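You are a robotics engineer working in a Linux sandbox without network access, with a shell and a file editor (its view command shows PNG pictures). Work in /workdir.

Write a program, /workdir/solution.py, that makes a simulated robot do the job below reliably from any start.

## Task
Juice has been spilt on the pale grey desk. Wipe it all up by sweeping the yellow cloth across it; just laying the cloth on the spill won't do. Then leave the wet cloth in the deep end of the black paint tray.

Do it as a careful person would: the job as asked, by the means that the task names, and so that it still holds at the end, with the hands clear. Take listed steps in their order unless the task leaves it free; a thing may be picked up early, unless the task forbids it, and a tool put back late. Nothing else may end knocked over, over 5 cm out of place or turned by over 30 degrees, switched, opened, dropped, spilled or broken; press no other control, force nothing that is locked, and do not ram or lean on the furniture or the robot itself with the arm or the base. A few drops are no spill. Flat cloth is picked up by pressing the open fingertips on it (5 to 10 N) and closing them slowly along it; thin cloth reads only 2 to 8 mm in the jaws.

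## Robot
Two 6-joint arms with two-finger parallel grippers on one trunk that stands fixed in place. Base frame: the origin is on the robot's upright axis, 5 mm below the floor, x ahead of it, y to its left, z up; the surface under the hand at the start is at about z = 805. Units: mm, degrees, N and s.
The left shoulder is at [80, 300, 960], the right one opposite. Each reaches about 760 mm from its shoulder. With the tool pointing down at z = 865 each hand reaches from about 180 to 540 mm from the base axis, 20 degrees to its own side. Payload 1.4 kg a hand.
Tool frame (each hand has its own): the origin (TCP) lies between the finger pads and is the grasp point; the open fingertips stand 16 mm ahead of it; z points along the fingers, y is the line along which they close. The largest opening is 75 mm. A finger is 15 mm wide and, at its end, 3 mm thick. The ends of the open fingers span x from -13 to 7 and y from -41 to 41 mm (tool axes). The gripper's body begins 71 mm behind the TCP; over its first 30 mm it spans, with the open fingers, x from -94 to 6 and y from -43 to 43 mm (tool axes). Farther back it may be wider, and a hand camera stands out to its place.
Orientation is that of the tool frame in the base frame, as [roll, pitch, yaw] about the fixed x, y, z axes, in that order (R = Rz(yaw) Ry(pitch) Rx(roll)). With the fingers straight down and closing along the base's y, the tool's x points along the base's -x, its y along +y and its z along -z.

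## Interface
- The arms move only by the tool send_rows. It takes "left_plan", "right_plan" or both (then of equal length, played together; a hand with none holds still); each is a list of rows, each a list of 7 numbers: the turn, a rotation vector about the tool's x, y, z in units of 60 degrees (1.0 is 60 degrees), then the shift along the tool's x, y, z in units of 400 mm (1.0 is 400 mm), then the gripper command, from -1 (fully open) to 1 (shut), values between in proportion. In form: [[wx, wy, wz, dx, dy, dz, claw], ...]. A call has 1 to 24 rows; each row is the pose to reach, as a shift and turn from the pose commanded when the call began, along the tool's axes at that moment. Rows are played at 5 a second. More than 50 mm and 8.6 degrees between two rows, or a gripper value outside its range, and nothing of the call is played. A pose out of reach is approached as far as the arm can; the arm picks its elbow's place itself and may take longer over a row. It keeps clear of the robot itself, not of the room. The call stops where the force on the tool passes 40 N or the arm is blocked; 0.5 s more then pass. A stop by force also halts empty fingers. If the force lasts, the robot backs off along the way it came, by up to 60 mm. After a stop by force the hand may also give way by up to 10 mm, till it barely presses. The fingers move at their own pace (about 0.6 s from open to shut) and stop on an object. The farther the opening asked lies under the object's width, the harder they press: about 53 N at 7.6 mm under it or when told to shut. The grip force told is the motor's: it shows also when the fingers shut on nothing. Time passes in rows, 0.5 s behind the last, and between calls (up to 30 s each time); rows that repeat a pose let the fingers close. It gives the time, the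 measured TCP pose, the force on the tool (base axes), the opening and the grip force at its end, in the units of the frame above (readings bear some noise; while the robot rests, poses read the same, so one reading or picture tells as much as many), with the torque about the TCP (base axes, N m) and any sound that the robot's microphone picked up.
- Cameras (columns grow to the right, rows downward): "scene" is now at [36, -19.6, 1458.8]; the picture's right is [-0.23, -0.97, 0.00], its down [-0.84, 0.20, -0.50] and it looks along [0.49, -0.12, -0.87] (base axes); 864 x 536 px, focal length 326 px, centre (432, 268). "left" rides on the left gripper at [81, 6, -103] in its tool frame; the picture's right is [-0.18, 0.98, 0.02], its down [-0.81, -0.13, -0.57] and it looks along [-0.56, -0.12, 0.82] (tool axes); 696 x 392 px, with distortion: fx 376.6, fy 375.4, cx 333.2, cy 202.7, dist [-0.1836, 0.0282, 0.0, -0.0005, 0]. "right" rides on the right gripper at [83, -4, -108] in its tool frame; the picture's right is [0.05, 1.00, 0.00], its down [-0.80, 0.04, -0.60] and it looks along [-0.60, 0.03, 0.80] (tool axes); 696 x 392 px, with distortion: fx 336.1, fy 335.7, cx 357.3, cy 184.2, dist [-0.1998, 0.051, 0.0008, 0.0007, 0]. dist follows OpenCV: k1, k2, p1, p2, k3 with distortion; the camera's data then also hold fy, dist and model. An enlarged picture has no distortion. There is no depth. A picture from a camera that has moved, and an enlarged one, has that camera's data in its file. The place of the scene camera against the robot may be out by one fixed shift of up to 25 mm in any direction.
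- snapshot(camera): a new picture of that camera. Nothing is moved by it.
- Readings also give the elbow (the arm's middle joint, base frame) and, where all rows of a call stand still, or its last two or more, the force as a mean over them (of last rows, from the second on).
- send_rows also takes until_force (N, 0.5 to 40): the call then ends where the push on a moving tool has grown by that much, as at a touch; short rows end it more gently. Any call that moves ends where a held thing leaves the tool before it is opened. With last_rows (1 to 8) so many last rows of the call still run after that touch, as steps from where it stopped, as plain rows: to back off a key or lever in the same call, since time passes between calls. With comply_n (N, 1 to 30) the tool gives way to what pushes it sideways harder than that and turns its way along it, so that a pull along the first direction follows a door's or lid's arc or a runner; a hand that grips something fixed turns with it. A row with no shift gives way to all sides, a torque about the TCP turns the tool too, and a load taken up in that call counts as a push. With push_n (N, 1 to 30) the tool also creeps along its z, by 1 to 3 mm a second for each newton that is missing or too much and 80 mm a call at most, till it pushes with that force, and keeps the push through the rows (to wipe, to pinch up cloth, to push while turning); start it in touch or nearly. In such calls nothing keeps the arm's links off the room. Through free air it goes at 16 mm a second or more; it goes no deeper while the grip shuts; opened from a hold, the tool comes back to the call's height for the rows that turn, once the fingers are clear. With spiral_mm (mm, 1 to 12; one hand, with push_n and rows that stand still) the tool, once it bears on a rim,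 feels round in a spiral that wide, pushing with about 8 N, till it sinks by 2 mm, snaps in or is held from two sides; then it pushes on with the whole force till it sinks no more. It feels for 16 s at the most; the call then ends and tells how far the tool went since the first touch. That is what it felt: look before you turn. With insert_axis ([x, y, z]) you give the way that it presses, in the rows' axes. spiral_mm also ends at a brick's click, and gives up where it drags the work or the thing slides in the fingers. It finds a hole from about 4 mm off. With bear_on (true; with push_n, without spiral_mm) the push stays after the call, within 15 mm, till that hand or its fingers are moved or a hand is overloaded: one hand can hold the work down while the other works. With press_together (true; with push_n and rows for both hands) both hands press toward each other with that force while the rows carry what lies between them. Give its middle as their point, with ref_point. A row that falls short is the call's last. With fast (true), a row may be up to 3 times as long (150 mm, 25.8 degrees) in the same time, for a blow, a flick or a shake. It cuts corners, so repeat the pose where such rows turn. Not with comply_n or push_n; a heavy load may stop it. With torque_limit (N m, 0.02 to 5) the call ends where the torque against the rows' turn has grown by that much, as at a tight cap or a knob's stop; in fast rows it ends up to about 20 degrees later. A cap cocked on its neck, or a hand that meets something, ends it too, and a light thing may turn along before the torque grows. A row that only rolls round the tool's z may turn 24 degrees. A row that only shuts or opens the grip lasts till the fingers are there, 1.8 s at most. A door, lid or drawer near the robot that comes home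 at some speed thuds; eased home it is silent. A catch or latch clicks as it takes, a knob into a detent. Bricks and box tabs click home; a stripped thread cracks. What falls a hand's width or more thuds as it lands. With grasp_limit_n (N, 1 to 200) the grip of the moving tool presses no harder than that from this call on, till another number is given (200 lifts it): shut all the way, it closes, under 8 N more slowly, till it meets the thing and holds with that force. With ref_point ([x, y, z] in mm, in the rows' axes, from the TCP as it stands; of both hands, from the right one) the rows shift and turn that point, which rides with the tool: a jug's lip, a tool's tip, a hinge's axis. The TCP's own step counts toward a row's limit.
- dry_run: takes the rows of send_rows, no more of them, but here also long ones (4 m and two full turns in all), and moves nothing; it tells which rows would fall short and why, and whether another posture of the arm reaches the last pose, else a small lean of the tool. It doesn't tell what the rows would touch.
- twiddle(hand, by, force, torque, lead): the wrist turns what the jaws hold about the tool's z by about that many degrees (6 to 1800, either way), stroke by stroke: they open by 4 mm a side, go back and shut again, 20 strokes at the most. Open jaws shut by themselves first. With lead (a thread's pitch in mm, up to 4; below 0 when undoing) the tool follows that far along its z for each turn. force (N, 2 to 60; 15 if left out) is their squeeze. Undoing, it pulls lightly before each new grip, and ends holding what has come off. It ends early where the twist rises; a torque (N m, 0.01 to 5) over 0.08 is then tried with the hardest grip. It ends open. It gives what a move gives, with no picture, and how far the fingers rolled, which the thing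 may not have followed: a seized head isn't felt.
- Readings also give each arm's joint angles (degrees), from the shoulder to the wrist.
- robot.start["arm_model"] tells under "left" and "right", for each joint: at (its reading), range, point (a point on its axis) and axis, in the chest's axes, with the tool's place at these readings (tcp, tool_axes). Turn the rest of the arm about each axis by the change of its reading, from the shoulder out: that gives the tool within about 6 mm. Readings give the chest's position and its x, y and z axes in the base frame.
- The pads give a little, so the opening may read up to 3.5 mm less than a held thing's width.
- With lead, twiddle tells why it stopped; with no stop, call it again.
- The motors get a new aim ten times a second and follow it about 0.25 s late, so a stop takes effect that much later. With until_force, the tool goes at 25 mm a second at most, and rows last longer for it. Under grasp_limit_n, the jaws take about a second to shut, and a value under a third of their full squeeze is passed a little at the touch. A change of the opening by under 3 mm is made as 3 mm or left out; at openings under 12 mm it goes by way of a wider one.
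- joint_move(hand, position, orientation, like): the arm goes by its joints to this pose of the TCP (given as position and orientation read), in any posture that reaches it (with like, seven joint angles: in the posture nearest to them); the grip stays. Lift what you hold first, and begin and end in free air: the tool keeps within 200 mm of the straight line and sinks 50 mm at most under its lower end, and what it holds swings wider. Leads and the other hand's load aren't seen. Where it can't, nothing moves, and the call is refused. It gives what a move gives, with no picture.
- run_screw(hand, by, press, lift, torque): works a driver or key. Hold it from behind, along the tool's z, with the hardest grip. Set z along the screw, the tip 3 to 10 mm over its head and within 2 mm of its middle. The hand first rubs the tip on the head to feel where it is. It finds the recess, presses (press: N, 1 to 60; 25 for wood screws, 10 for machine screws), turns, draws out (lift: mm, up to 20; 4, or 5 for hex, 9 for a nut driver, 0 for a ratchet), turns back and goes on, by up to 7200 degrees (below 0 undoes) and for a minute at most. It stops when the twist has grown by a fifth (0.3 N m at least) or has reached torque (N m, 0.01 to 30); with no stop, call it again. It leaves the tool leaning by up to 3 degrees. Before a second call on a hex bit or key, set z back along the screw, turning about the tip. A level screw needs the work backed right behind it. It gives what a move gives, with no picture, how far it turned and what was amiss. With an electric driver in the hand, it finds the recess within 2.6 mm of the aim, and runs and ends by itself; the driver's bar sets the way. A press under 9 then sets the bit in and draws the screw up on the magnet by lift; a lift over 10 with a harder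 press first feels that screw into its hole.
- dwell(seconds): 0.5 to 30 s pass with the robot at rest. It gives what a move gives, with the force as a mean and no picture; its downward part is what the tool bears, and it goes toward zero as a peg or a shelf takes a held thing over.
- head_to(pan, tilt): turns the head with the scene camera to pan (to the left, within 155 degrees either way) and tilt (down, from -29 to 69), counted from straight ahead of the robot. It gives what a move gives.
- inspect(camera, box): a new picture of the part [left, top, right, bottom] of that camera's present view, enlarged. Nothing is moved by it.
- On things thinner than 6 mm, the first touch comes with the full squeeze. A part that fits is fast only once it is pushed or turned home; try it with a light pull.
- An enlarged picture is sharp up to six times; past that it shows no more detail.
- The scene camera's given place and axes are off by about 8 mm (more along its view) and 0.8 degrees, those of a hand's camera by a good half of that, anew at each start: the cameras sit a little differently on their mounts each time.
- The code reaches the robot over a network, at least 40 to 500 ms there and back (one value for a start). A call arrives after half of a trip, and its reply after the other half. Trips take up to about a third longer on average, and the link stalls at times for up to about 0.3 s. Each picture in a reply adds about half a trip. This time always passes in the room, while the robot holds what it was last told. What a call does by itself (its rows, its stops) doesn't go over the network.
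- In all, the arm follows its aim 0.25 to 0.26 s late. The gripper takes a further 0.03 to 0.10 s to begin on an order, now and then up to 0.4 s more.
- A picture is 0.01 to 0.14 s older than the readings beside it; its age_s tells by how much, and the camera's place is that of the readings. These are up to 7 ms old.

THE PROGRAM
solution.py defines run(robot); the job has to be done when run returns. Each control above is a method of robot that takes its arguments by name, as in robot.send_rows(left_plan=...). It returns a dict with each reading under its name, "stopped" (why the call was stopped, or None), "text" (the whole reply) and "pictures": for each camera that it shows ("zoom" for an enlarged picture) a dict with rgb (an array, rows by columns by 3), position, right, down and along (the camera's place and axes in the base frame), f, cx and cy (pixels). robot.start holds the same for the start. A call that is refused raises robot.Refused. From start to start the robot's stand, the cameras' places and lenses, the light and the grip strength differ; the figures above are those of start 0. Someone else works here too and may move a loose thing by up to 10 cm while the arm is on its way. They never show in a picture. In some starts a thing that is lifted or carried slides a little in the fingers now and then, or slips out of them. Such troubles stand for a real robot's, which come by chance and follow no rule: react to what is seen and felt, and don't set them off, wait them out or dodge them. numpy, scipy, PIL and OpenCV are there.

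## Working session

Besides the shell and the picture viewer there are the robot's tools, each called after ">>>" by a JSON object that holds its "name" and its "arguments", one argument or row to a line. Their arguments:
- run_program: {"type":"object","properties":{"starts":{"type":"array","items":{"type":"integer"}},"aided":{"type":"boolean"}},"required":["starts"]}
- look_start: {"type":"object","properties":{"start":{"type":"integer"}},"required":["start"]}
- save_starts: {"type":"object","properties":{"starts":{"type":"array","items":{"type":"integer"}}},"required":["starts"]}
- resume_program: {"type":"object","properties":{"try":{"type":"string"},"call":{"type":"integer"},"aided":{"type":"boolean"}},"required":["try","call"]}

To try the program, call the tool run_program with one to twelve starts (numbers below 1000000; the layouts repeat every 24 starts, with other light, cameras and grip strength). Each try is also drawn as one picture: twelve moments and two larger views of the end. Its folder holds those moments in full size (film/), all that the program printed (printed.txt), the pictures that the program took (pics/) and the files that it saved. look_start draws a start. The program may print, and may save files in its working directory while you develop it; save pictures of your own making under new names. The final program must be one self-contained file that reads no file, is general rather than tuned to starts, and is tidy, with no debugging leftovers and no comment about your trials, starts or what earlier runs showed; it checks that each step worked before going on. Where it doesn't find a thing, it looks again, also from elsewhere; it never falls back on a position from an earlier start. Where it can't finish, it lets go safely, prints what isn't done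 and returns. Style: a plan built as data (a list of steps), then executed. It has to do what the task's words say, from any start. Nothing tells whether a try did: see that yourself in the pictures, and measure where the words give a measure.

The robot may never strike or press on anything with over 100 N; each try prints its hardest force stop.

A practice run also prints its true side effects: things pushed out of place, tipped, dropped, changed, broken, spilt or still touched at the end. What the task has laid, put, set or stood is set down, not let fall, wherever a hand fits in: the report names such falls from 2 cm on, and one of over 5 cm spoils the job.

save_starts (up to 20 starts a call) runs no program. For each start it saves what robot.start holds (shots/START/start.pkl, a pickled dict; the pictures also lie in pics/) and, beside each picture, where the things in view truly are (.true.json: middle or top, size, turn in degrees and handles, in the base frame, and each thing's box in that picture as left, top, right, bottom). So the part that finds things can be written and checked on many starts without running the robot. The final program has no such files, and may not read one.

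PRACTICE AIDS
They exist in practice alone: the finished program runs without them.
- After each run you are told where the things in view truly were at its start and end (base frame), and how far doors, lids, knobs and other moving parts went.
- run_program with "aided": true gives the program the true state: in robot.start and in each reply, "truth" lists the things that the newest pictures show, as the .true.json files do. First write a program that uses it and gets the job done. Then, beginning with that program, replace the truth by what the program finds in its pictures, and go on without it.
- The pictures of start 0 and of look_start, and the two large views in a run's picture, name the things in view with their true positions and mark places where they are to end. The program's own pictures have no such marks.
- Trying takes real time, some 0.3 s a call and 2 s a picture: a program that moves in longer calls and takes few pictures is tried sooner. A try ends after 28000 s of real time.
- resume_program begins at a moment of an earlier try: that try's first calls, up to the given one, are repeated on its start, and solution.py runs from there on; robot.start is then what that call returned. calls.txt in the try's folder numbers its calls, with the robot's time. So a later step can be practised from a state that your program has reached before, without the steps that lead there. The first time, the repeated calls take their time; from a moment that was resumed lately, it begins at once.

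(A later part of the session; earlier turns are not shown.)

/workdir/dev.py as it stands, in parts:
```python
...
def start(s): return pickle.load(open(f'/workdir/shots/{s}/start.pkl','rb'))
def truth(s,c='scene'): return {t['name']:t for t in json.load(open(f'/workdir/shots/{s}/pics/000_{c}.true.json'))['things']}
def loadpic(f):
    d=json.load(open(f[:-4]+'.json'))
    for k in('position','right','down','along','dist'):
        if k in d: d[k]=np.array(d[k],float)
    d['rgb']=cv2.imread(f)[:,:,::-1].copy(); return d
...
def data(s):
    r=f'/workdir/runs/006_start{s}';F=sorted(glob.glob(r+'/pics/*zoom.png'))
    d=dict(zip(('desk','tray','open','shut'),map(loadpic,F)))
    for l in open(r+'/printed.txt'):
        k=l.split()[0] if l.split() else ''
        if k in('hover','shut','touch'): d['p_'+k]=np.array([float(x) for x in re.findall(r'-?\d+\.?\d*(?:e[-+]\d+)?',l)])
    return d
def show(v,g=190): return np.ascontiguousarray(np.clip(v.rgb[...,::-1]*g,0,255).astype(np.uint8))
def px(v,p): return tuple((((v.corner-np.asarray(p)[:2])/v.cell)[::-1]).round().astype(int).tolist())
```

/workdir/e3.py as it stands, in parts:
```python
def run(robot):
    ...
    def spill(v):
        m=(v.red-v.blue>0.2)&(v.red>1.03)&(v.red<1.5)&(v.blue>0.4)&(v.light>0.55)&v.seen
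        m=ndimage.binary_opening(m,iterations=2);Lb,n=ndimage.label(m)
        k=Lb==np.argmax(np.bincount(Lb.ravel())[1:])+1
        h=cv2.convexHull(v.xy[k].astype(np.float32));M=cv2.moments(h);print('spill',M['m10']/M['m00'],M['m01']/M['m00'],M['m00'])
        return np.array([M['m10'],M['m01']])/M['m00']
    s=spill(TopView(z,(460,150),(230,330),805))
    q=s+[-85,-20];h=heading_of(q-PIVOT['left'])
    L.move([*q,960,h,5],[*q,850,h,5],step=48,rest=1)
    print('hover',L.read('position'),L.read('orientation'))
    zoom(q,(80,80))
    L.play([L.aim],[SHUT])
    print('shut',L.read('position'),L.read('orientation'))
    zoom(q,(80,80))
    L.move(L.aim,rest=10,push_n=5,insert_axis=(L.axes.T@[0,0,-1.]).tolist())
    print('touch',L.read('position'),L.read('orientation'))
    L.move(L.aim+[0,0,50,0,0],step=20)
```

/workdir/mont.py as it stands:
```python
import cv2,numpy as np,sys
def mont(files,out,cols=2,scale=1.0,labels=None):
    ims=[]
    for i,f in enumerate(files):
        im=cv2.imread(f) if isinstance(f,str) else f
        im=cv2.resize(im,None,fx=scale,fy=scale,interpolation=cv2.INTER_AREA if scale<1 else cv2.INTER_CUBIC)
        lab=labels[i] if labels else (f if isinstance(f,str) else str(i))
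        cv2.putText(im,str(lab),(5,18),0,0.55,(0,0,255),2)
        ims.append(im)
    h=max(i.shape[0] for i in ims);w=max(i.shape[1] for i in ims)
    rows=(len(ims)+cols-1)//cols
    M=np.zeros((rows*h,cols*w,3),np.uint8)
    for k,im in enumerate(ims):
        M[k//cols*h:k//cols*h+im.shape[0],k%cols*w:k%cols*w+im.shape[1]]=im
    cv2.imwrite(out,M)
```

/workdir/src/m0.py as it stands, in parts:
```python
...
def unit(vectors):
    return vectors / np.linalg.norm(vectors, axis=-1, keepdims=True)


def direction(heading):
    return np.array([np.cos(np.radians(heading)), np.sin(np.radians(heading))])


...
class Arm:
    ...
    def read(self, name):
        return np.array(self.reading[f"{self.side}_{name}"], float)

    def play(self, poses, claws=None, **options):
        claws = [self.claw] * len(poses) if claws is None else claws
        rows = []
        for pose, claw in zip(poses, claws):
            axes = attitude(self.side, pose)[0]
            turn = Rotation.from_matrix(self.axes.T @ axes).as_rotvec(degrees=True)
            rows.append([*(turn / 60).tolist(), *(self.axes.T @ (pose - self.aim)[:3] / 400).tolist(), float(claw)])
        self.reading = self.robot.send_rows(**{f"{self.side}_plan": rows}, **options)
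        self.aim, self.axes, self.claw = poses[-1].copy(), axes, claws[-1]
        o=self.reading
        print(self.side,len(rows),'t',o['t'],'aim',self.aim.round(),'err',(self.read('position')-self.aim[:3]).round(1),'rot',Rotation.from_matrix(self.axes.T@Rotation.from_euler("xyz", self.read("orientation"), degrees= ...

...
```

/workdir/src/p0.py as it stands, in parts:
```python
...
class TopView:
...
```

View /workdir/view/a.png

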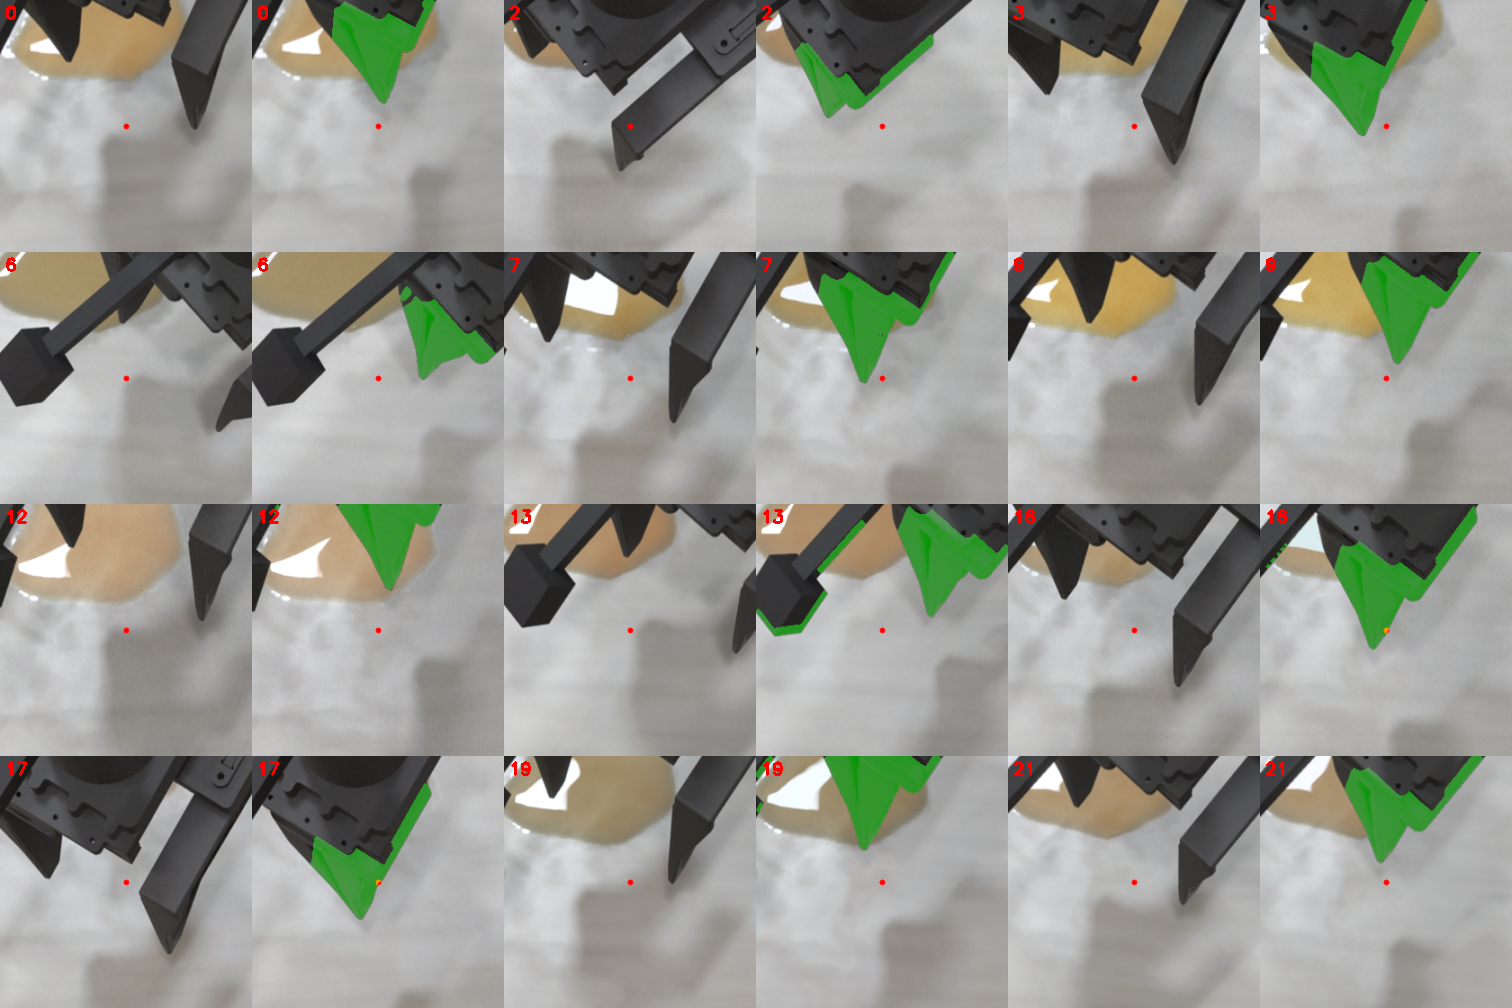

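```bash
cd /workdir; cat > src/p1.py <<'E'


def blobs(mask, least):
    labels, count = ndimage.label(mask)
    sizes = np.bincount(labels.ravel(), minlength=1)[1:]
    return [labels == k + 1 for k in np.argsort(-sizes) if sizes[k] >= least]


def find_tip(opened, shut, outward):
    wedges = blobs(ndimage.binary_opening((shut.light < 0.55) & (opened.light > 0.7), iterations=2), 200 / shut.cell ** 2)
    if not wedges:
        return None
    points = shut.xy[wedges[0]]
    return points[np.argmax(points @ outward)]


def sample(view, layer, points):
    cells = (view.corner - np.asarray(points, float)) / view.cell
    return ndimage.map_coordinates(layer.astype(np.float32), np.moveaxis(cells, -1, 0), order=1, mode="nearest")


TRAY_HALF = np.array([172.0, 141.0])
TRAY_HEIGHT, TRAY_TAPER = 64.0, 14.0


def frame(heading):
    return np.array([direction(heading), direction(heading + 90)])


def find_tray(view, eye, z):
    chroma = np.ptp(view.rgb, axis=-1)
    black = (np.clip((0.7 - view.light) / 0.4, 0, 1) * np.clip((0.2 - chroma) / 0.1, 0, 1) * view.seen).astype(np.float32)
    coarse = cv2.blur(black, (3, 3))[::3, ::3]
    offsets = -3 * view.cell * np.moveaxis(np.mgrid[-48:49, -48:49], 0, -1)
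    best = (-1, None, None)
    for heading in range(0, 180, 5):
        beyond = np.max(np.abs(offsets @ frame(heading).T) - TRAY_HALF, -1)
        inside, around = beyond < -8, (beyond > 8) & (beyond < 40)
        score = cv2.filter2D(coarse, -1, (inside / inside.sum() - around / around.sum()).astype(np.float32), borderType=cv2.BORDER_REPLICATE)
        if score.max() > best[0]:
            best = (score.max(), heading, view.xy[::3, ::3].reshape(-1, 2)[score.argmax()])
    contrast, heading, centre = best
    fits = []
    shifts = np.arange(-30.0, 31.0)
    for turned in heading + np.arange(-6.0, 6.5, 1.0):
        edges, drops = [], []
        for k in range(4):
            grid = np.stack(np.meshgrid(TRAY_HALF[k % 2] + shifts, TRAY_HALF[1 - k % 2] * np.linspace(-0.7, 0.7, 40), indexing="ij"), -1)
            profile = sample(view, black, centre + grid @ frame(turned + 90 * k)).mean(1)
            drop = profile[:-6] - profile[6:]
            normal = direction(turned + 90 * k)
            outline = (centre - eye[:2]) @ normal + TRAY_HALF[k % 2] + shifts[3 + drop.argmax()]
            foot = outline * (1 + TRAY_HEIGHT / (eye[2] - z))
            edges.append(min(outline, foot + TRAY_TAPER))
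            drops.append(drop.max())
        fits.append((sum(drops), turned, np.array(edges), drops))
    _, heading, edges, drops = max(fits, key=lambda fit: fit[0])
    centre, half = eye[:2] + (edges[:2] - edges[2:]) / 2 @ frame(heading), (edges[:2] + edges[2:]) / 2
    grid = np.stack(np.meshgrid(np.linspace(0.42, 0.72, 30), np.linspace(-0.5, 0.5, 50)), -1) * half
    ribs = np.abs(cv2.GaussianBlur(view.light, (0, 0), 0.7) - cv2.GaussianBlur(view.light, (0, 0), 2.0))
    rough = [np.median(sample(view, ribs, centre + end * grid @ frame(heading))) for end in (1, -1)]
    if rough[0] > rough[1]:
        heading += 180
    return centre, half, heading, contrast, np.round(drops, 2), max(rough) / min(rough)
E
python3 - <<'E'
from dev import *
import time
for f in('p0','m0','p1'):exec(open(f'src/{f}.py').read())
ims=[];E=[];im2=[]
for s in D:
    d=data(s);p=d['p_shut'];R=Rot.from_euler('xyz',p[3:],degrees=True).as_matrix();tip=p[:3]+R@[5,0,16]
    a=TopView(d['open'],tip,70,tip[2],1);b=TopView(d['shut'],tip,70,tip[2],1)
    q=find_tip(a,b,unit(d['shut']['position'][:2]-tip[:2])+0.7*unit(R[:2,0]));off=np.r_[tip[:2]-q,0]
    t=truth(s)['paint tray'];zd=t['foot_top_z'][0]
    P=dict(d['tray']);P['position']=P['position']+off
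    t0=time.time();v=TopView(P,(440,-260),(240,300),zd+64)
    c,h,hd,con,dr,rr=find_tray(v,P['position'],zd+64)
    g=c+0.62*h[0]*direction(hd);gt=np.array(t['centre'][:2])+0.31*t['size'][0]*direction(t['yaw']+180)
    E.append(g-gt)
    print(s,off[:2].round(),'goal err',(g-gt).round(),'size err',(2*h-t['size'][:2]).round(),'yaw',hd-180-t['yaw'],round(float(con),2),dr,round(float(rr),1),round(time.time()-t0,2))
    im=show(v);cv2.polylines(im,[np.array([px(v,c+(h*k)@frame(hd)) for k in[(1,1),(1,-1),(-1,-1),(-1,1)]])],True,(0,0,255),1);cv2.circle(im,px(v,g),3,(0,255,0),-1);ims.append(im)
    P=dict(d['desk']);P['position']=P['position']+off
    v=TopView(P,(460,150),(230,330),zd)
    lg=np.log(cv2.GaussianBlur(v.rgb,(0,0),0.7));gr=np.hypot(*np.gradient(lg,axis=(0,1))).max(-1)
    sm=cv2.GaussianBlur(v.rgb,(0,0),1.5);tint=np.maximum(abs(sm[...,0]/sm[...,1]-1),0.5*abs(sm[...,2]/sm[...,1]-1))
    im=show(v,150);im[gr>0.045,2]=255;im[tint>0.06,0]=255;im[v.light<0.55,1]=180;im2.append(im)
print(np.mean(E,0),np.std(E,0))
mont(ims,'view/a.png',4,1,D);mont(im2,'view/b.png',4,1.2,D)
E
```

```text
0 [-18.   4.] goal err [ 4. -3.] size err [-5. -0.] yaw 0.0 0.51 [0.86 0.43 0.81 0.63] 6.4 0.06
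2 [ -9. -26.] goal err [-7. -2.] size err [-10.   8.] yaw 0.0 0.6 [0.55 0.15 0.93 0.76] 5.2 0.07
3 [  0. -12.] goal err [ 46. -11.] size err [ 10. -52.] yaw 0.0 0.56 [0.82 0.02 0.8  0.66] 3.1 0.06
6 [-3. 29.] goal err [ 7. -8.] size err [-1.  5.] yaw 0.0 0.58 [0.55 0.18 0.94 0.8 ] 5.2 0.07
7 [-3. -8.] goal err [ 15. -18.] size err [  2. -20.] yaw -1.0 0.45 [0.95 0.15 0.79 0.63] 5.0 0.07
9 [-13.   9.] goal err [ 26. -13.] size err [-10. -51.] yaw -1.0 0.48 [0.9  0.03 0.78 0.61] 4.3 0.07
12 [-28.   8.] goal err [ 42. -11.] size err [ 14. -50.] yaw 0.0 0.47 [0.94 0.02 0.67 0.51] 3.6 0.06
13 [-12.  31.] goal err [ 5. -6.] size err [3. 5.] yaw 0.0 0.5 [0.74 0.24 0.81 0.66] 6.3 0.07
16 [ 5. -5.] goal err [ -1. -16.] size err [-3. 10.] yaw 2.0 0.48 [0.87 0.29 0.82 0.64] 4.9 0.07
17 [15. -7.] goal err [70. -3.] size err [-3. -9.] yaw 1.0 0.43 [0.92 0.02 0.68 0.02] 3.8 0.07
19 [-23.  -8.] goal err [ -0. -19.] size err [3. 6.] yaw 0.0 0.58 [0.74 0.38 0.88 0.73] 5.6 0.06
21 [-16.  -0.] goal err [-108.    7.] size err [-68. -18.] yaw 91.0 0.56 [0.29 0.07 0.66 0.43] 1.3 0.07
[ 8.29256754 -8.66986891] [41.4228229   7.20764294]
```

View /workdir/view/a.png

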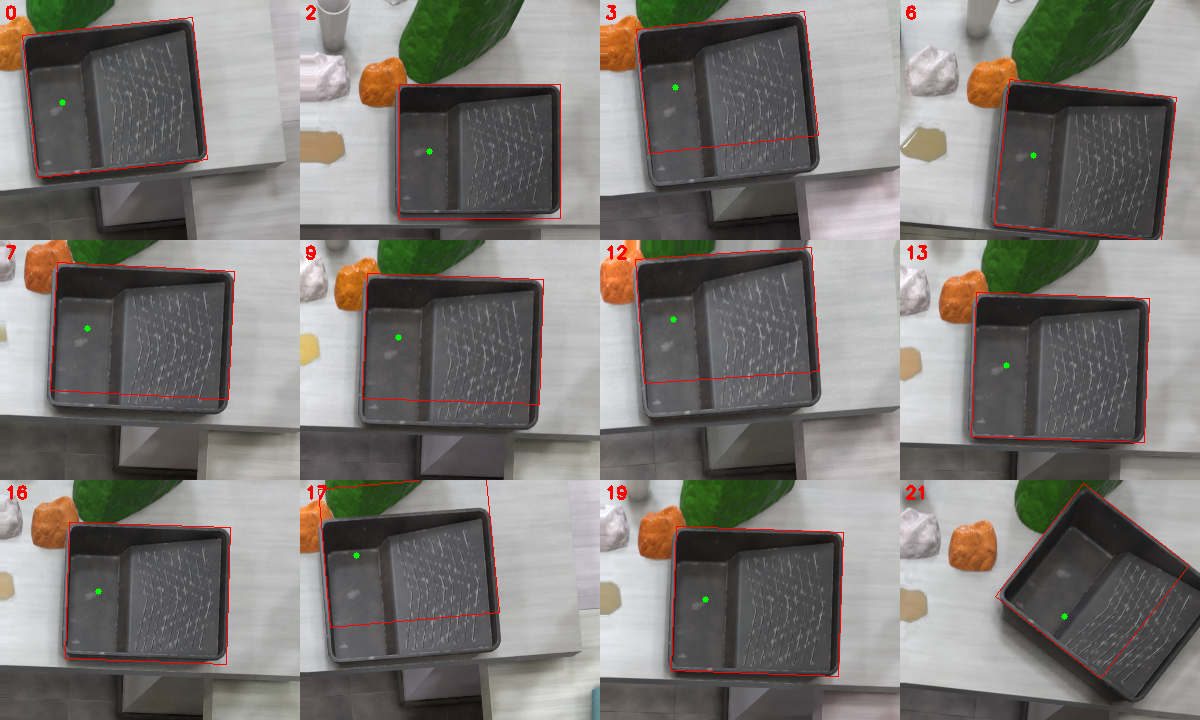

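View /workdir/view/b.png

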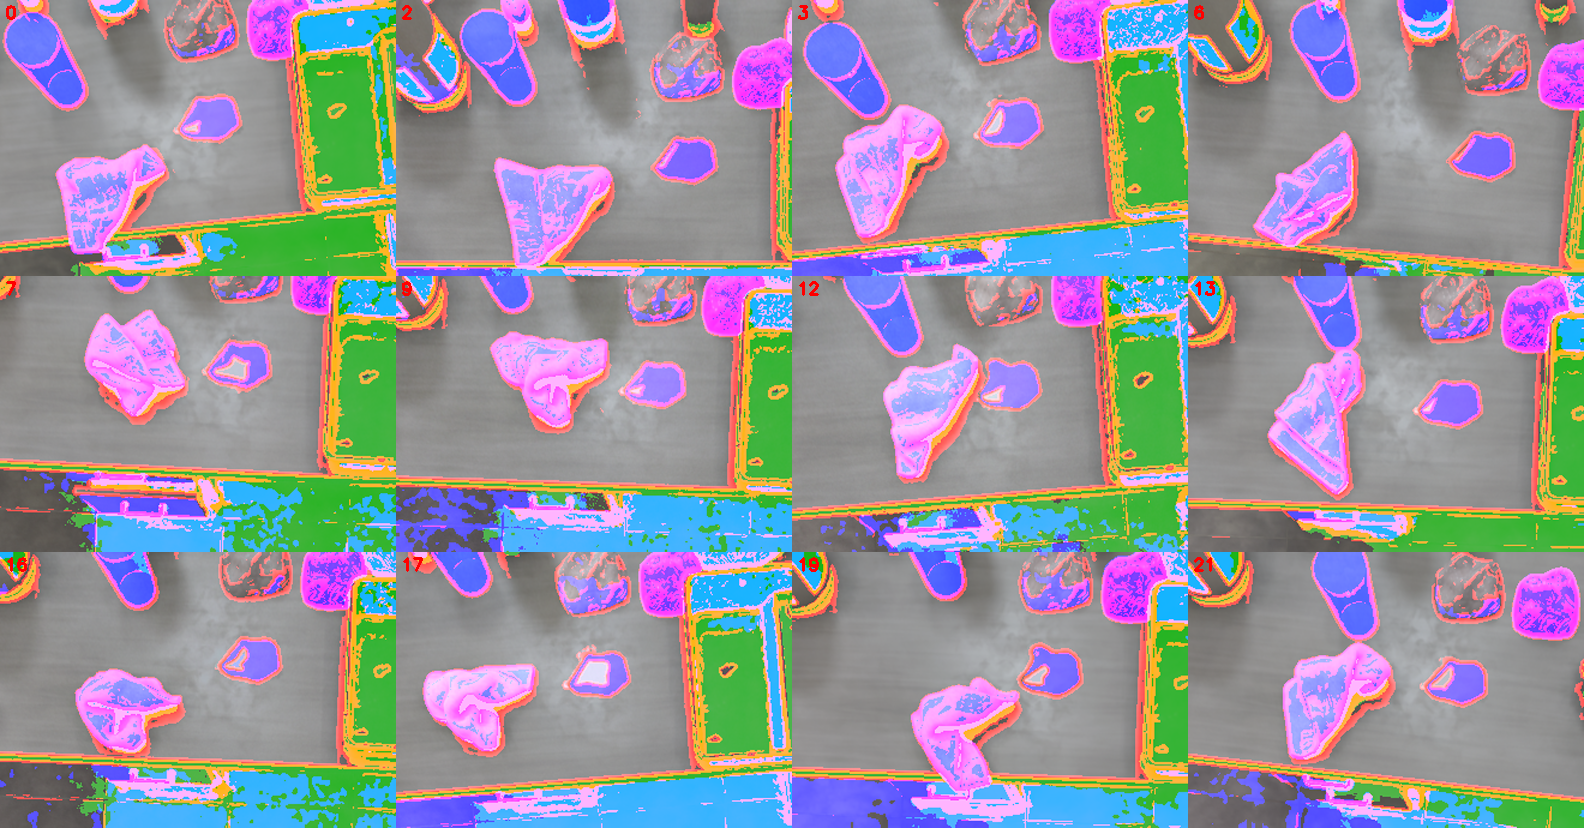

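```bash
cd /workdir; python3 - <<'E'
s=open('src/p1.py').read()
i=s.index('def find_tray')
s=s[:i]+'''def find_tray(view, eye, z):
    grey = np.clip((0.45 - np.ptp(view.rgb, axis=-1) / view.light) / 0.2, 0, 1)
    black = cv2.GaussianBlur((np.clip(-np.log(view.light) / 1.3, 0, 1) * grey).astype(np.float32), (0, 0), 0.7)
    middle = view.xy.mean((0, 1))

    def best_fit(heading, around, half, cell):
        steps = np.arange(-half, half, cell)
        grid = around + np.stack(np.meshgrid(steps, steps, indexing="ij"), -1) @ frame(heading)
        cells = ((view.corner - grid) / view.cell)[..., ::-1].astype(np.float32)
        turned = cv2.remap(black, cells, None, cv2.INTER_LINEAR, borderMode=cv2.BORDER_REPLICATE)
        score = 4 * cv2.blur(np.minimum(turned, 0.5), tuple(int(2 * h / cell) | 1 for h in 0.9 * TRAY_HALF[::-1]))
        sizes = []
        for axis in (0, 1):
            along = int(1.6 * TRAY_HALF[1 - axis] / cell) | 1
            line = cv2.blur(turned, (along, 1) if axis == 0 else (1, along))
            gap = round(4 / cell)
            drop = np.roll(line, gap, axis) - np.roll(line, -gap, axis)
            reaches = np.arange(int(0.91 * TRAY_HALF[axis] / cell), int(1.12 * TRAY_HALF[axis] / cell) + 1)
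            pairs = np.array([np.roll(drop, -k, axis) - np.roll(drop, k, axis) for k in reaches])
            score += pairs.max(0)
            sizes.append((reaches * cell, pairs))
        i, j = np.unravel_index(score.argmax(), score.shape)
        return float(score[i, j]), heading, grid[i, j], np.array([r[p[:, i, j].argmax()] for r, p in sizes])

    _, heading, centre, _ = max(best_fit(h, middle, 680, 5.0) for h in range(0, 180, 4))
    score, heading, centre, half = max(best_fit(heading + h, centre, 230, 2.0) for h in range(-3, 4))
    offset = frame(heading) @ (centre - eye[:2])
    outline = np.array([half + offset, half - offset])
    rim = np.minimum(outline, outline * (1 + TRAY_HEIGHT / (eye[2] - z)) + TRAY_TAPER)
    centre, half = eye[:2] + (rim[0] - rim[1]) / 2 @ frame(heading), rim.mean(0)
    grid = np.stack(np.meshgrid(np.linspace(0.42, 0.72, 30), np.linspace(-0.5, 0.5, 50)), -1) * half
    ribs = np.abs(cv2.GaussianBlur(view.light, (0, 0), 0.7) - cv2.GaussianBlur(view.light, (0, 0), 2.0))
    rough = [np.median(sample(view, ribs, centre + end * grid @ frame(heading))) for end in (1, -1)]
    if rough[0] > rough[1]:
        heading += 180
    return centre, half, heading, score, max(rough) / min(rough)
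'''
open('src/p1.py','w').write(s)
E
python3 - <<'E'
from dev import *
import time
for f in('p0','m0','p1'):exec(open(f'src/{f}.py').read())
ims=[];E=[];im2=[]
for s in D:
    d=data(s);p=d['p_shut'];R=Rot.from_euler('xyz',p[3:],degrees=True).as_matrix();tip=p[:3]+R@[5,0,16]
    a=TopView(d['open'],tip,70,tip[2],1);b=TopView(d['shut'],tip,70,tip[2],1)
    q=find_tip(a,b,unit(d['shut']['position'][:2]-tip[:2])+0.7*unit(R[:2,0]));off=np.r_[tip[:2]-q,0]
    t=truth(s)['paint tray'];zd=t['foot_top_z'][0]
    P=loadpic(sorted(glob.glob(f'runs/006_start{s}/pics/*scene.png'))[-1]);P['position']=P['position']+off
    t0=time.time();v=TopView(P,(450,0),(320,670),zd+64)
    c,h,hd,con,rr=find_tray(v,P['position'],zd+64)
    g=c+0.62*h[0]*direction(hd);gt=np.array(t['centre'][:2])+0.31*t['size'][0]*direction(t['yaw']+180)
    w=TopView(P,(450,0),(320,670),zd+28);m=blobs((w.red>1.45)&(w.blue<0.5)&(w.light>.5),200)[0];pk=w.xy[m].mean(0)-truth(s)['crumpled snack packet']['centre'][:2]
    E.append(np.r_[g-gt,pk])
    print(s,off[:2].round(),'goal err',(g-gt).round(),'packet',pk.round(),'size err',(2*h-t['size'][:2]).round(),'yaw',hd-180-t['yaw'],round(float(con),2),round(float(rr),1),round(time.time()-t0,2))
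    im=show(v);cv2.polylines(im,[np.array([px(v,c+(h*k)@frame(hd)) for k in[(1,1),(1,-1),(-1,-1),(-1,1)]])],True,(0,0,255),1);cv2.circle(im,px(v,g),3,(0,255,0),-1);ims.append(im[:,280:])
print(np.mean(E,0),np.std(E,0))
mont(ims,'view/a.png',4,.8,D)
for s in S:
    P=start(s)['pictures']['scene'];t=truth(s)['paint tray'];v=TopView(P,(450,0),(320,670),868);c,h,hd,con,rr=find_tray(v,P['position'],868)
    print('occl',s,(c-t['centre'][:2]).round(),hd-180-t['yaw'],round(con,2),round(float(rr),1),end='; ')
E
```

```text
0 [-18.   4.] goal err [ 4. -3.] packet [-11.  14.] size err [-7. -2.] yaw 0.0 3.98 6.4 0.18
2 [ -9. -26.] goal err [-433.  -10.] packet [-13.   7.] size err [-22.  44.] yaw -90.0 2.94 1.0 0.18
3 [  0. -12.] goal err [-474. -222.] packet [2. 3.] size err [-16. -42.] yaw -96.0 3.03 1.0 0.18
6 [-3. 29.] goal err [ 7. -9.] packet [2. 9.] size err [-4.  3.] yaw 0.0 3.76 5.3 0.18
7 [-3. -8.] goal err [  3. -16.] packet [-3.  1.] size err [2. 3.] yaw -1.0 3.98 5.7 0.18
9 [-13.   9.] goal err [  3. -11.] packet [-8.  3.] size err [-11. -10.] yaw -1.0 3.86 4.7 0.18
12 [-28.   8.] goal err [ 25. -12.] packet [-12.   8.] size err [ 10. -14.] yaw 0.0 3.68 3.5 0.2
13 [-12.  31.] goal err [ 7. -5.] packet [-5.  8.] size err [ 1. -1.] yaw 0.0 3.74 6.3 0.18Traceback (most recent call last):
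  File "<stdin>", line 14, in <module>
IndexError: list index out of range
```

View /workdir/view/a.png

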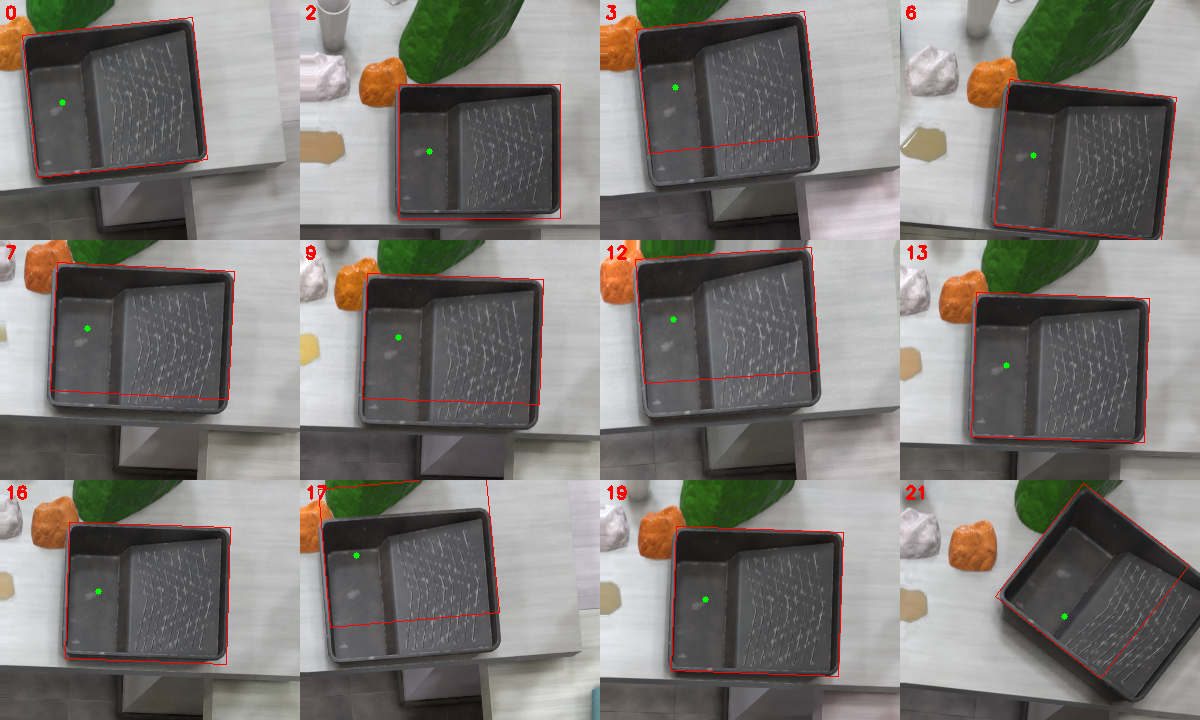

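```bash
cd /workdir; cat > main.py <<'E'
"""Wipe the juice off the desk with the yellow cloth, then leave the cloth in the tray's deep end.

Lengths are in mm, angles in degrees, forces in N. Places on the desk are kept as the scene camera
sees them; each arm measures once how far its own readings lie from that. The job itself is the
list PLAN at the end of the file.
"""
from collections import Counter, namedtuple

import cv2
import numpy as np
from scipy import ndimage
from scipy.spatial.transform import Rotation

# The robot. A pose is [x, y, z, heading, pitch]: the hand camera looks along the heading, the jaws
# close across it, and the pitch tips the fingers from straight down toward it.
PIVOT = {"left": np.array([60.0, 300.0]), "right": np.array([60.0, -300.0])}
SHOULDER = np.array([20.0, 960.0])  # out from the pivot, up from the base
UPPER_ARM, FOREARM, WRIST_LINK = 264.0, 252.0, 74.0
WRIST_IN_TOOL = np.array([-44.0, 0.0, -166.0])
TIP_IN_TOOL = np.array([7.0, 0.0, 16.0])
LONGEST_SPAN, SHARPEST_WRIST = 495.0, 96.0
FINGERS_DOWN = np.diag([-1.0, 1.0, -1.0])
JAW_LINE = np.array([(0.0, across) for across in range(-45, 46, 15)])
HAND_OUTLINE = np.array([(-120, 0), (-100, 28), (-100, -28), (55, 35), (55, -35), (0, 45), (0, -45)], float)
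OPEN, AJAR, SHUT = -1.0, -0.6, 1.0
PARKED = {"left": (290.0, 480.0, 1035.0, 38.0, 10.0), "right": (280.0, -530.0, 1040.0, -46.0, 10.0)}
EASY_REACH, TRAY_REACH, DESK_REACH = 450.0, 555.0, 610.0  # from the pivot
PITCH, TRAY_PITCH = 14.0, 8.0

# Looking.
GAZES = [(0, 58), (-30, 58), (30, 58), (0, 46), (0, 68)]  # head pan and tilt
SIDE_GAZE = (-55, 58)  # from here the lamp's glare falls on another part of the desk
WORK_CENTRE, WORK_HALF = np.array([460.0, 0.0]), np.array([310.0, 660.0])

# The work.
NOMINAL_DESK = 805.0
TOUCH_HEIGHT, CARRY_HEIGHT, HOVER_HEIGHT = 20.0, 85.0, 160.0  # of the TCP over the desk
CLOTH_HEIGHT = 20.0
TRAY_HALF, TRAY_HEIGHT, TRAY_TAPER = np.array([172.0, 141.0]), 64.0, 14.0
WELL_START, WELL_MIDDLE = 0.2, 0.62  # shares of the way from the tray's middle to its deep end
PINCH_PUSH, WIPE_PUSH = 7.0, 5.0
LEAST_GRIP = 1.0  # opening below which the jaws are empty
TRIES = 5


class Setback(Exception):
    """A step did not work out; the message says what was seen or felt."""


# ---------------------------------------------------------------- geometry

def unit(vectors):
    return vectors / np.linalg.norm(vectors, axis=-1, keepdims=True)


def direction(heading):
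    return np.array([np.cos(np.radians(heading)), np.sin(np.radians(heading))])


def heading_of(vector):
    return float(np.degrees(np.arctan2(vector[1], vector[0])))


def frame(heading):
    """Rows: the level axes along the heading and to its left."""
    return np.array([direction(heading), direction(heading + 90)])


def grid_of(first, second):
    return np.stack(np.meshgrid(first, second, indexing="ij"), -1)


def attitude(side, pose):
    """The tool's axes at a pose, leant outward just enough for the arm to reach it, and that lean."""
    position, heading, pitch = pose[:3], pose[3], pose[4]
    upright = Rotation.from_euler("ZY", [heading, -pitch], degrees=True).as_matrix() @ FINGERS_DOWN
    outward = unit(position[:2] - PIVOT[side])
    leans = np.arange(0.0, 55.0, 0.5)
    axes = Rotation.from_rotvec(np.outer(leans, [outward[1], -outward[0], 0]), degrees=True).as_matrix() @ upright
    wrist = position + axes @ WRIST_IN_TOOL
    out = wrist[:, :2] - PIVOT[side]
    link = unit(np.stack([np.sum(axes[:, :2, 2] * unit(out), -1), axes[:, 2, 2]], -1))
    joint = np.stack([np.linalg.norm(out, axis=-1), wrist[:, 2]], -1) - WRIST_LINK * link - SHOULDER
    span = np.linalg.norm(joint, axis=-1)
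    corner = np.arccos(np.clip((span ** 2 + FOREARM ** 2 - UPPER_ARM ** 2) / (2 * span * FOREARM), -1, 1))
    bend = np.pi - np.arctan2(link[:, 0], -link[:, 1]) - np.arctan2(joint[:, 0], joint[:, 1]) - corner
    fits = (span <= LONGEST_SPAN) & (np.degrees(bend) <= SHARPEST_WRIST)
    first = np.argmax(fits) if fits.any() else -1
    return axes[first], leans[first]


# ---------------------------------------------------------------- seeing

def project(picture, points):
    """Pixels of base-frame points; far outside the picture for those the lens cannot see."""
    rays = np.asarray(points, float) - picture["position"]
    depth = rays @ picture["along"]
    ahead = np.maximum(depth, 1.0)
    x, y = rays @ picture["right"] / ahead, rays @ picture["down"] / ahead
    r2 = x * x + y * y
    k1, k2 = picture.get("dist", (0.0, 0.0))[:2]
    bend = 1 + k1 * r2 + k2 * r2 * r2
    pixels = np.stack([picture["cx"] + picture["f"] * x * bend,
                       picture["cy"] + picture.get("fy", picture["f"]) * y * bend], -1)
    return np.where((depth > 1.0)[..., None], pixels, -1e4)


def blobs(mask, least):
    """The connected parts of a mask with at least so many cells, largest first."""
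    labels = ndimage.label(mask)[0]
    sizes = np.bincount(labels.ravel())[1:]
    return [labels == k + 1 for k in np.argsort(-sizes) if sizes[k] >= least]


def hull_of(mask):
    filled = np.zeros(mask.shape, np.uint8)
    cv2.fillConvexPoly(filled, cv2.convexHull(cv2.findNonZero(mask.astype(np.uint8))), 1)
    return filled > 0


class TopView:
    """A picture laid on the level plane z, with its colours scaled so that the bare desk is white."""

    def __init__(self, picture, centre, half, z, cell=2.0):
        self.eye, self.z, self.cell = np.asarray(picture["position"], float), z, cell
        self.corner = np.asarray(centre[:2], float) + half
        shape = np.round(2 * np.broadcast_to(half, 2) / cell).astype(int)
        self.xy = self.corner - cell * np.moveaxis(np.indices(shape), 0, -1)
        pixels = project(picture, np.dstack([self.xy, np.full(shape, z)])).astype(np.float32)
        smooth = cv2.GaussianBlur(np.asarray(picture["rgb"], np.float32), (0, 0), 0.8)
        self.seen = np.all((pixels >= 0) & (pixels <= np.array(smooth.shape[1::-1]) - 1), -1)
        if not self.seen.any():
            raise Setback("the place to look at is outside the picture")
        rgb = cv2.remap(smooth, pixels, None, cv2.INTER_LINEAR, borderMode=cv2.BORDER_REPLICATE) + 2
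        shown = rgb[self.seen]
        low, high = np.percentile(shown[:, 2], (70, 92))
        self.rgb = rgb / np.median(shown[(shown[:, 2] >= low) & (shown[:, 2] <= high)], axis=0)
        self.light = self.rgb.max(-1)
        self.red, self.blue = self.rgb[..., 0] / self.rgb[..., 1], self.rgb[..., 2] / self.rgb[..., 1]

    def sample(self, layer, points):
        cells = np.moveaxis((self.corner - np.asarray(points, float)) / self.cell, -1, 0)
        return ndimage.map_coordinates(np.asarray(layer, np.float32), cells, order=1, mode="nearest")

    def depth(self, mask):
        """How far each cell lies inside the mask; negative outside it."""
        inside, outside = (cv2.distanceTransform(m.astype(np.uint8), cv2.DIST_L2, 5) for m in (mask, ~mask))
        return self.cell * np.clip(inside - outside, -1e3, 1e3)

    def patches(self, mask, least_area):
        return blobs(mask & self.seen, least_area / self.cell ** 2)

    def yellow(self):
        return (self.blue < 0.5) & (self.red > 0.75) & (self.red < 1.2) & (self.light > 0.15) & self.seen

    def amber(self, strength):
        """Cells with the pale orange of a film of juice, away from things that are vivid themselves."""
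        vivid = self.yellow() | ((self.red > 1.5) & (self.blue < 0.5))
        solid = ndimage.binary_opening(vivid, iterations=round(4 / self.cell))
        return ((self.red - self.blue > strength) & (self.red > 1.03) & (self.light > 0.55)
                & (self.depth(solid) < -6) & self.seen)


class Patch:
    """Something flat as seen from above."""

    def __init__(self, view, mask):
        self.view, self.points, self.depths = view, view.xy[mask], view.depth(mask)
        self.centre = self.points.mean(0)

    def depth(self, points):
        return self.view.sample(self.depths, points)

    def thinned(self, spacing):
        return np.unique(np.round(self.points / spacing), axis=0) * spacing


class Tray(namedtuple("Tray", "centre half heading")):
    """The rim's rectangle; the heading points to the deep end."""

    def local(self, points):
        return (points - self.centre) @ frame(self.heading).T

    def depth(self, points):
        """How far points lie inside the rim's outer edge."""
        return np.min(self.half - np.abs(self.local(points)), -1)

    @property
    def well(self):
        return self.centre + WELL_MIDDLE * self.half[0] * direction(self.heading)


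class Room:
    """Where the desk is and where things stand on it. Cloth and juice count as bare desk."""

    def __init__(self, view, spill):
        smooth = cv2.GaussianBlur(view.rgb, (0, 0), 1.0)
        edges = np.hypot(*np.gradient(np.log(smooth.mean(-1)))) > 0.035
        tinted = np.maximum(np.abs(smooth[..., 0] / smooth[..., 1] - 1), np.abs(smooth[..., 2] / smooth[..., 1] - 1) / 2) > 0.08
        marks = edges | tinted | (view.light < 0.45) | ~view.seen
        marks &= spill.depth(view.xy) < -14
        for cloth in view.patches(view.yellow(), 3000)[:1]:
            marks &= view.depth(cloth) < -16
        lumps = ndimage.binary_fill_holes(view.depth(marks) > -9)
        solid = view.depth(view.depth(lumps) > 16) > -9
        floors = view.patches(view.depth(~solid) > 12, 10000)
        if not floors:
            raise Setback("no bare desk is seen")
        bare = view.depth(max(floors, key=lambda floor: spill.depth(view.xy[floor]).max())) > -12
        desk = hull_of(bare)
        self.view, self.margins, self.gaps = view, view.depth(desk), -view.depth(solid & (view.depth(desk) > 6))

    def margin(self, points):
        """How far points lie inside the desk's outline."""
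        return self.view.sample(self.margins, points)

    def gap(self, points):
        """How far points lie from the nearest thing."""
        return self.view.sample(self.gaps, points)


def find_cloth(view):
    parts = view.patches(ndimage.binary_closing(view.yellow(), iterations=2), 4000)
    return Patch(view, ndimage.binary_fill_holes(parts[0])) if parts else None


def find_spill(view):
    """The evenly amber patch that has the most bare desk around it, glare included."""
    amber = view.amber(0.18)
    bare = (view.light > 0.65) & (np.abs(view.red - 1) < 0.08) & (np.abs(view.blue - 1) < 0.14)
    best, best_score = None, 0.35
    for group in view.patches(view.depth(amber) > -5, 1200):
        wet = group & amber
        if not 600 < wet.sum() * view.cell ** 2 < 25000 or view.depth(wet).max() < 7:
            continue
        outline = hull_of(wet)
        ring = np.abs(view.depth(outline) + 20) < 10
        uneven = np.ptp(np.percentile(view.light[wet], (20, 80)))
        score = bare[ring].mean() - 2 * uneven
        if score > best_score:
            best, best_score = Patch(view, outline), score
    return best


def find_tray(view):
    """The black rectangle of the tray's size that is ribbed at one end and smooth at the other."""
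    grey = np.clip((0.45 - np.ptp(view.rgb, axis=-1) / view.light) / 0.2, 0, 1)
    black = cv2.GaussianBlur(np.float32(np.clip(-np.log(view.light) / 1.3, 0, 1) * grey), (0, 0), 0.7)

    def fit(heading, around, extent, cell):
        steps = np.arange(-extent, extent, cell)
        places = around + grid_of(steps, steps) @ frame(heading)
        cells = np.float32((view.corner - places)[..., ::-1] / view.cell)
        turned = cv2.remap(black, cells, None, cv2.INTER_LINEAR, borderMode=cv2.BORDER_REPLICATE)
        score = 4 * cv2.blur(np.minimum(turned, 0.5), tuple(int(1.8 * h / cell) | 1 for h in TRAY_HALF[::-1]))
        sizes = []
        for axis in (0, 1):
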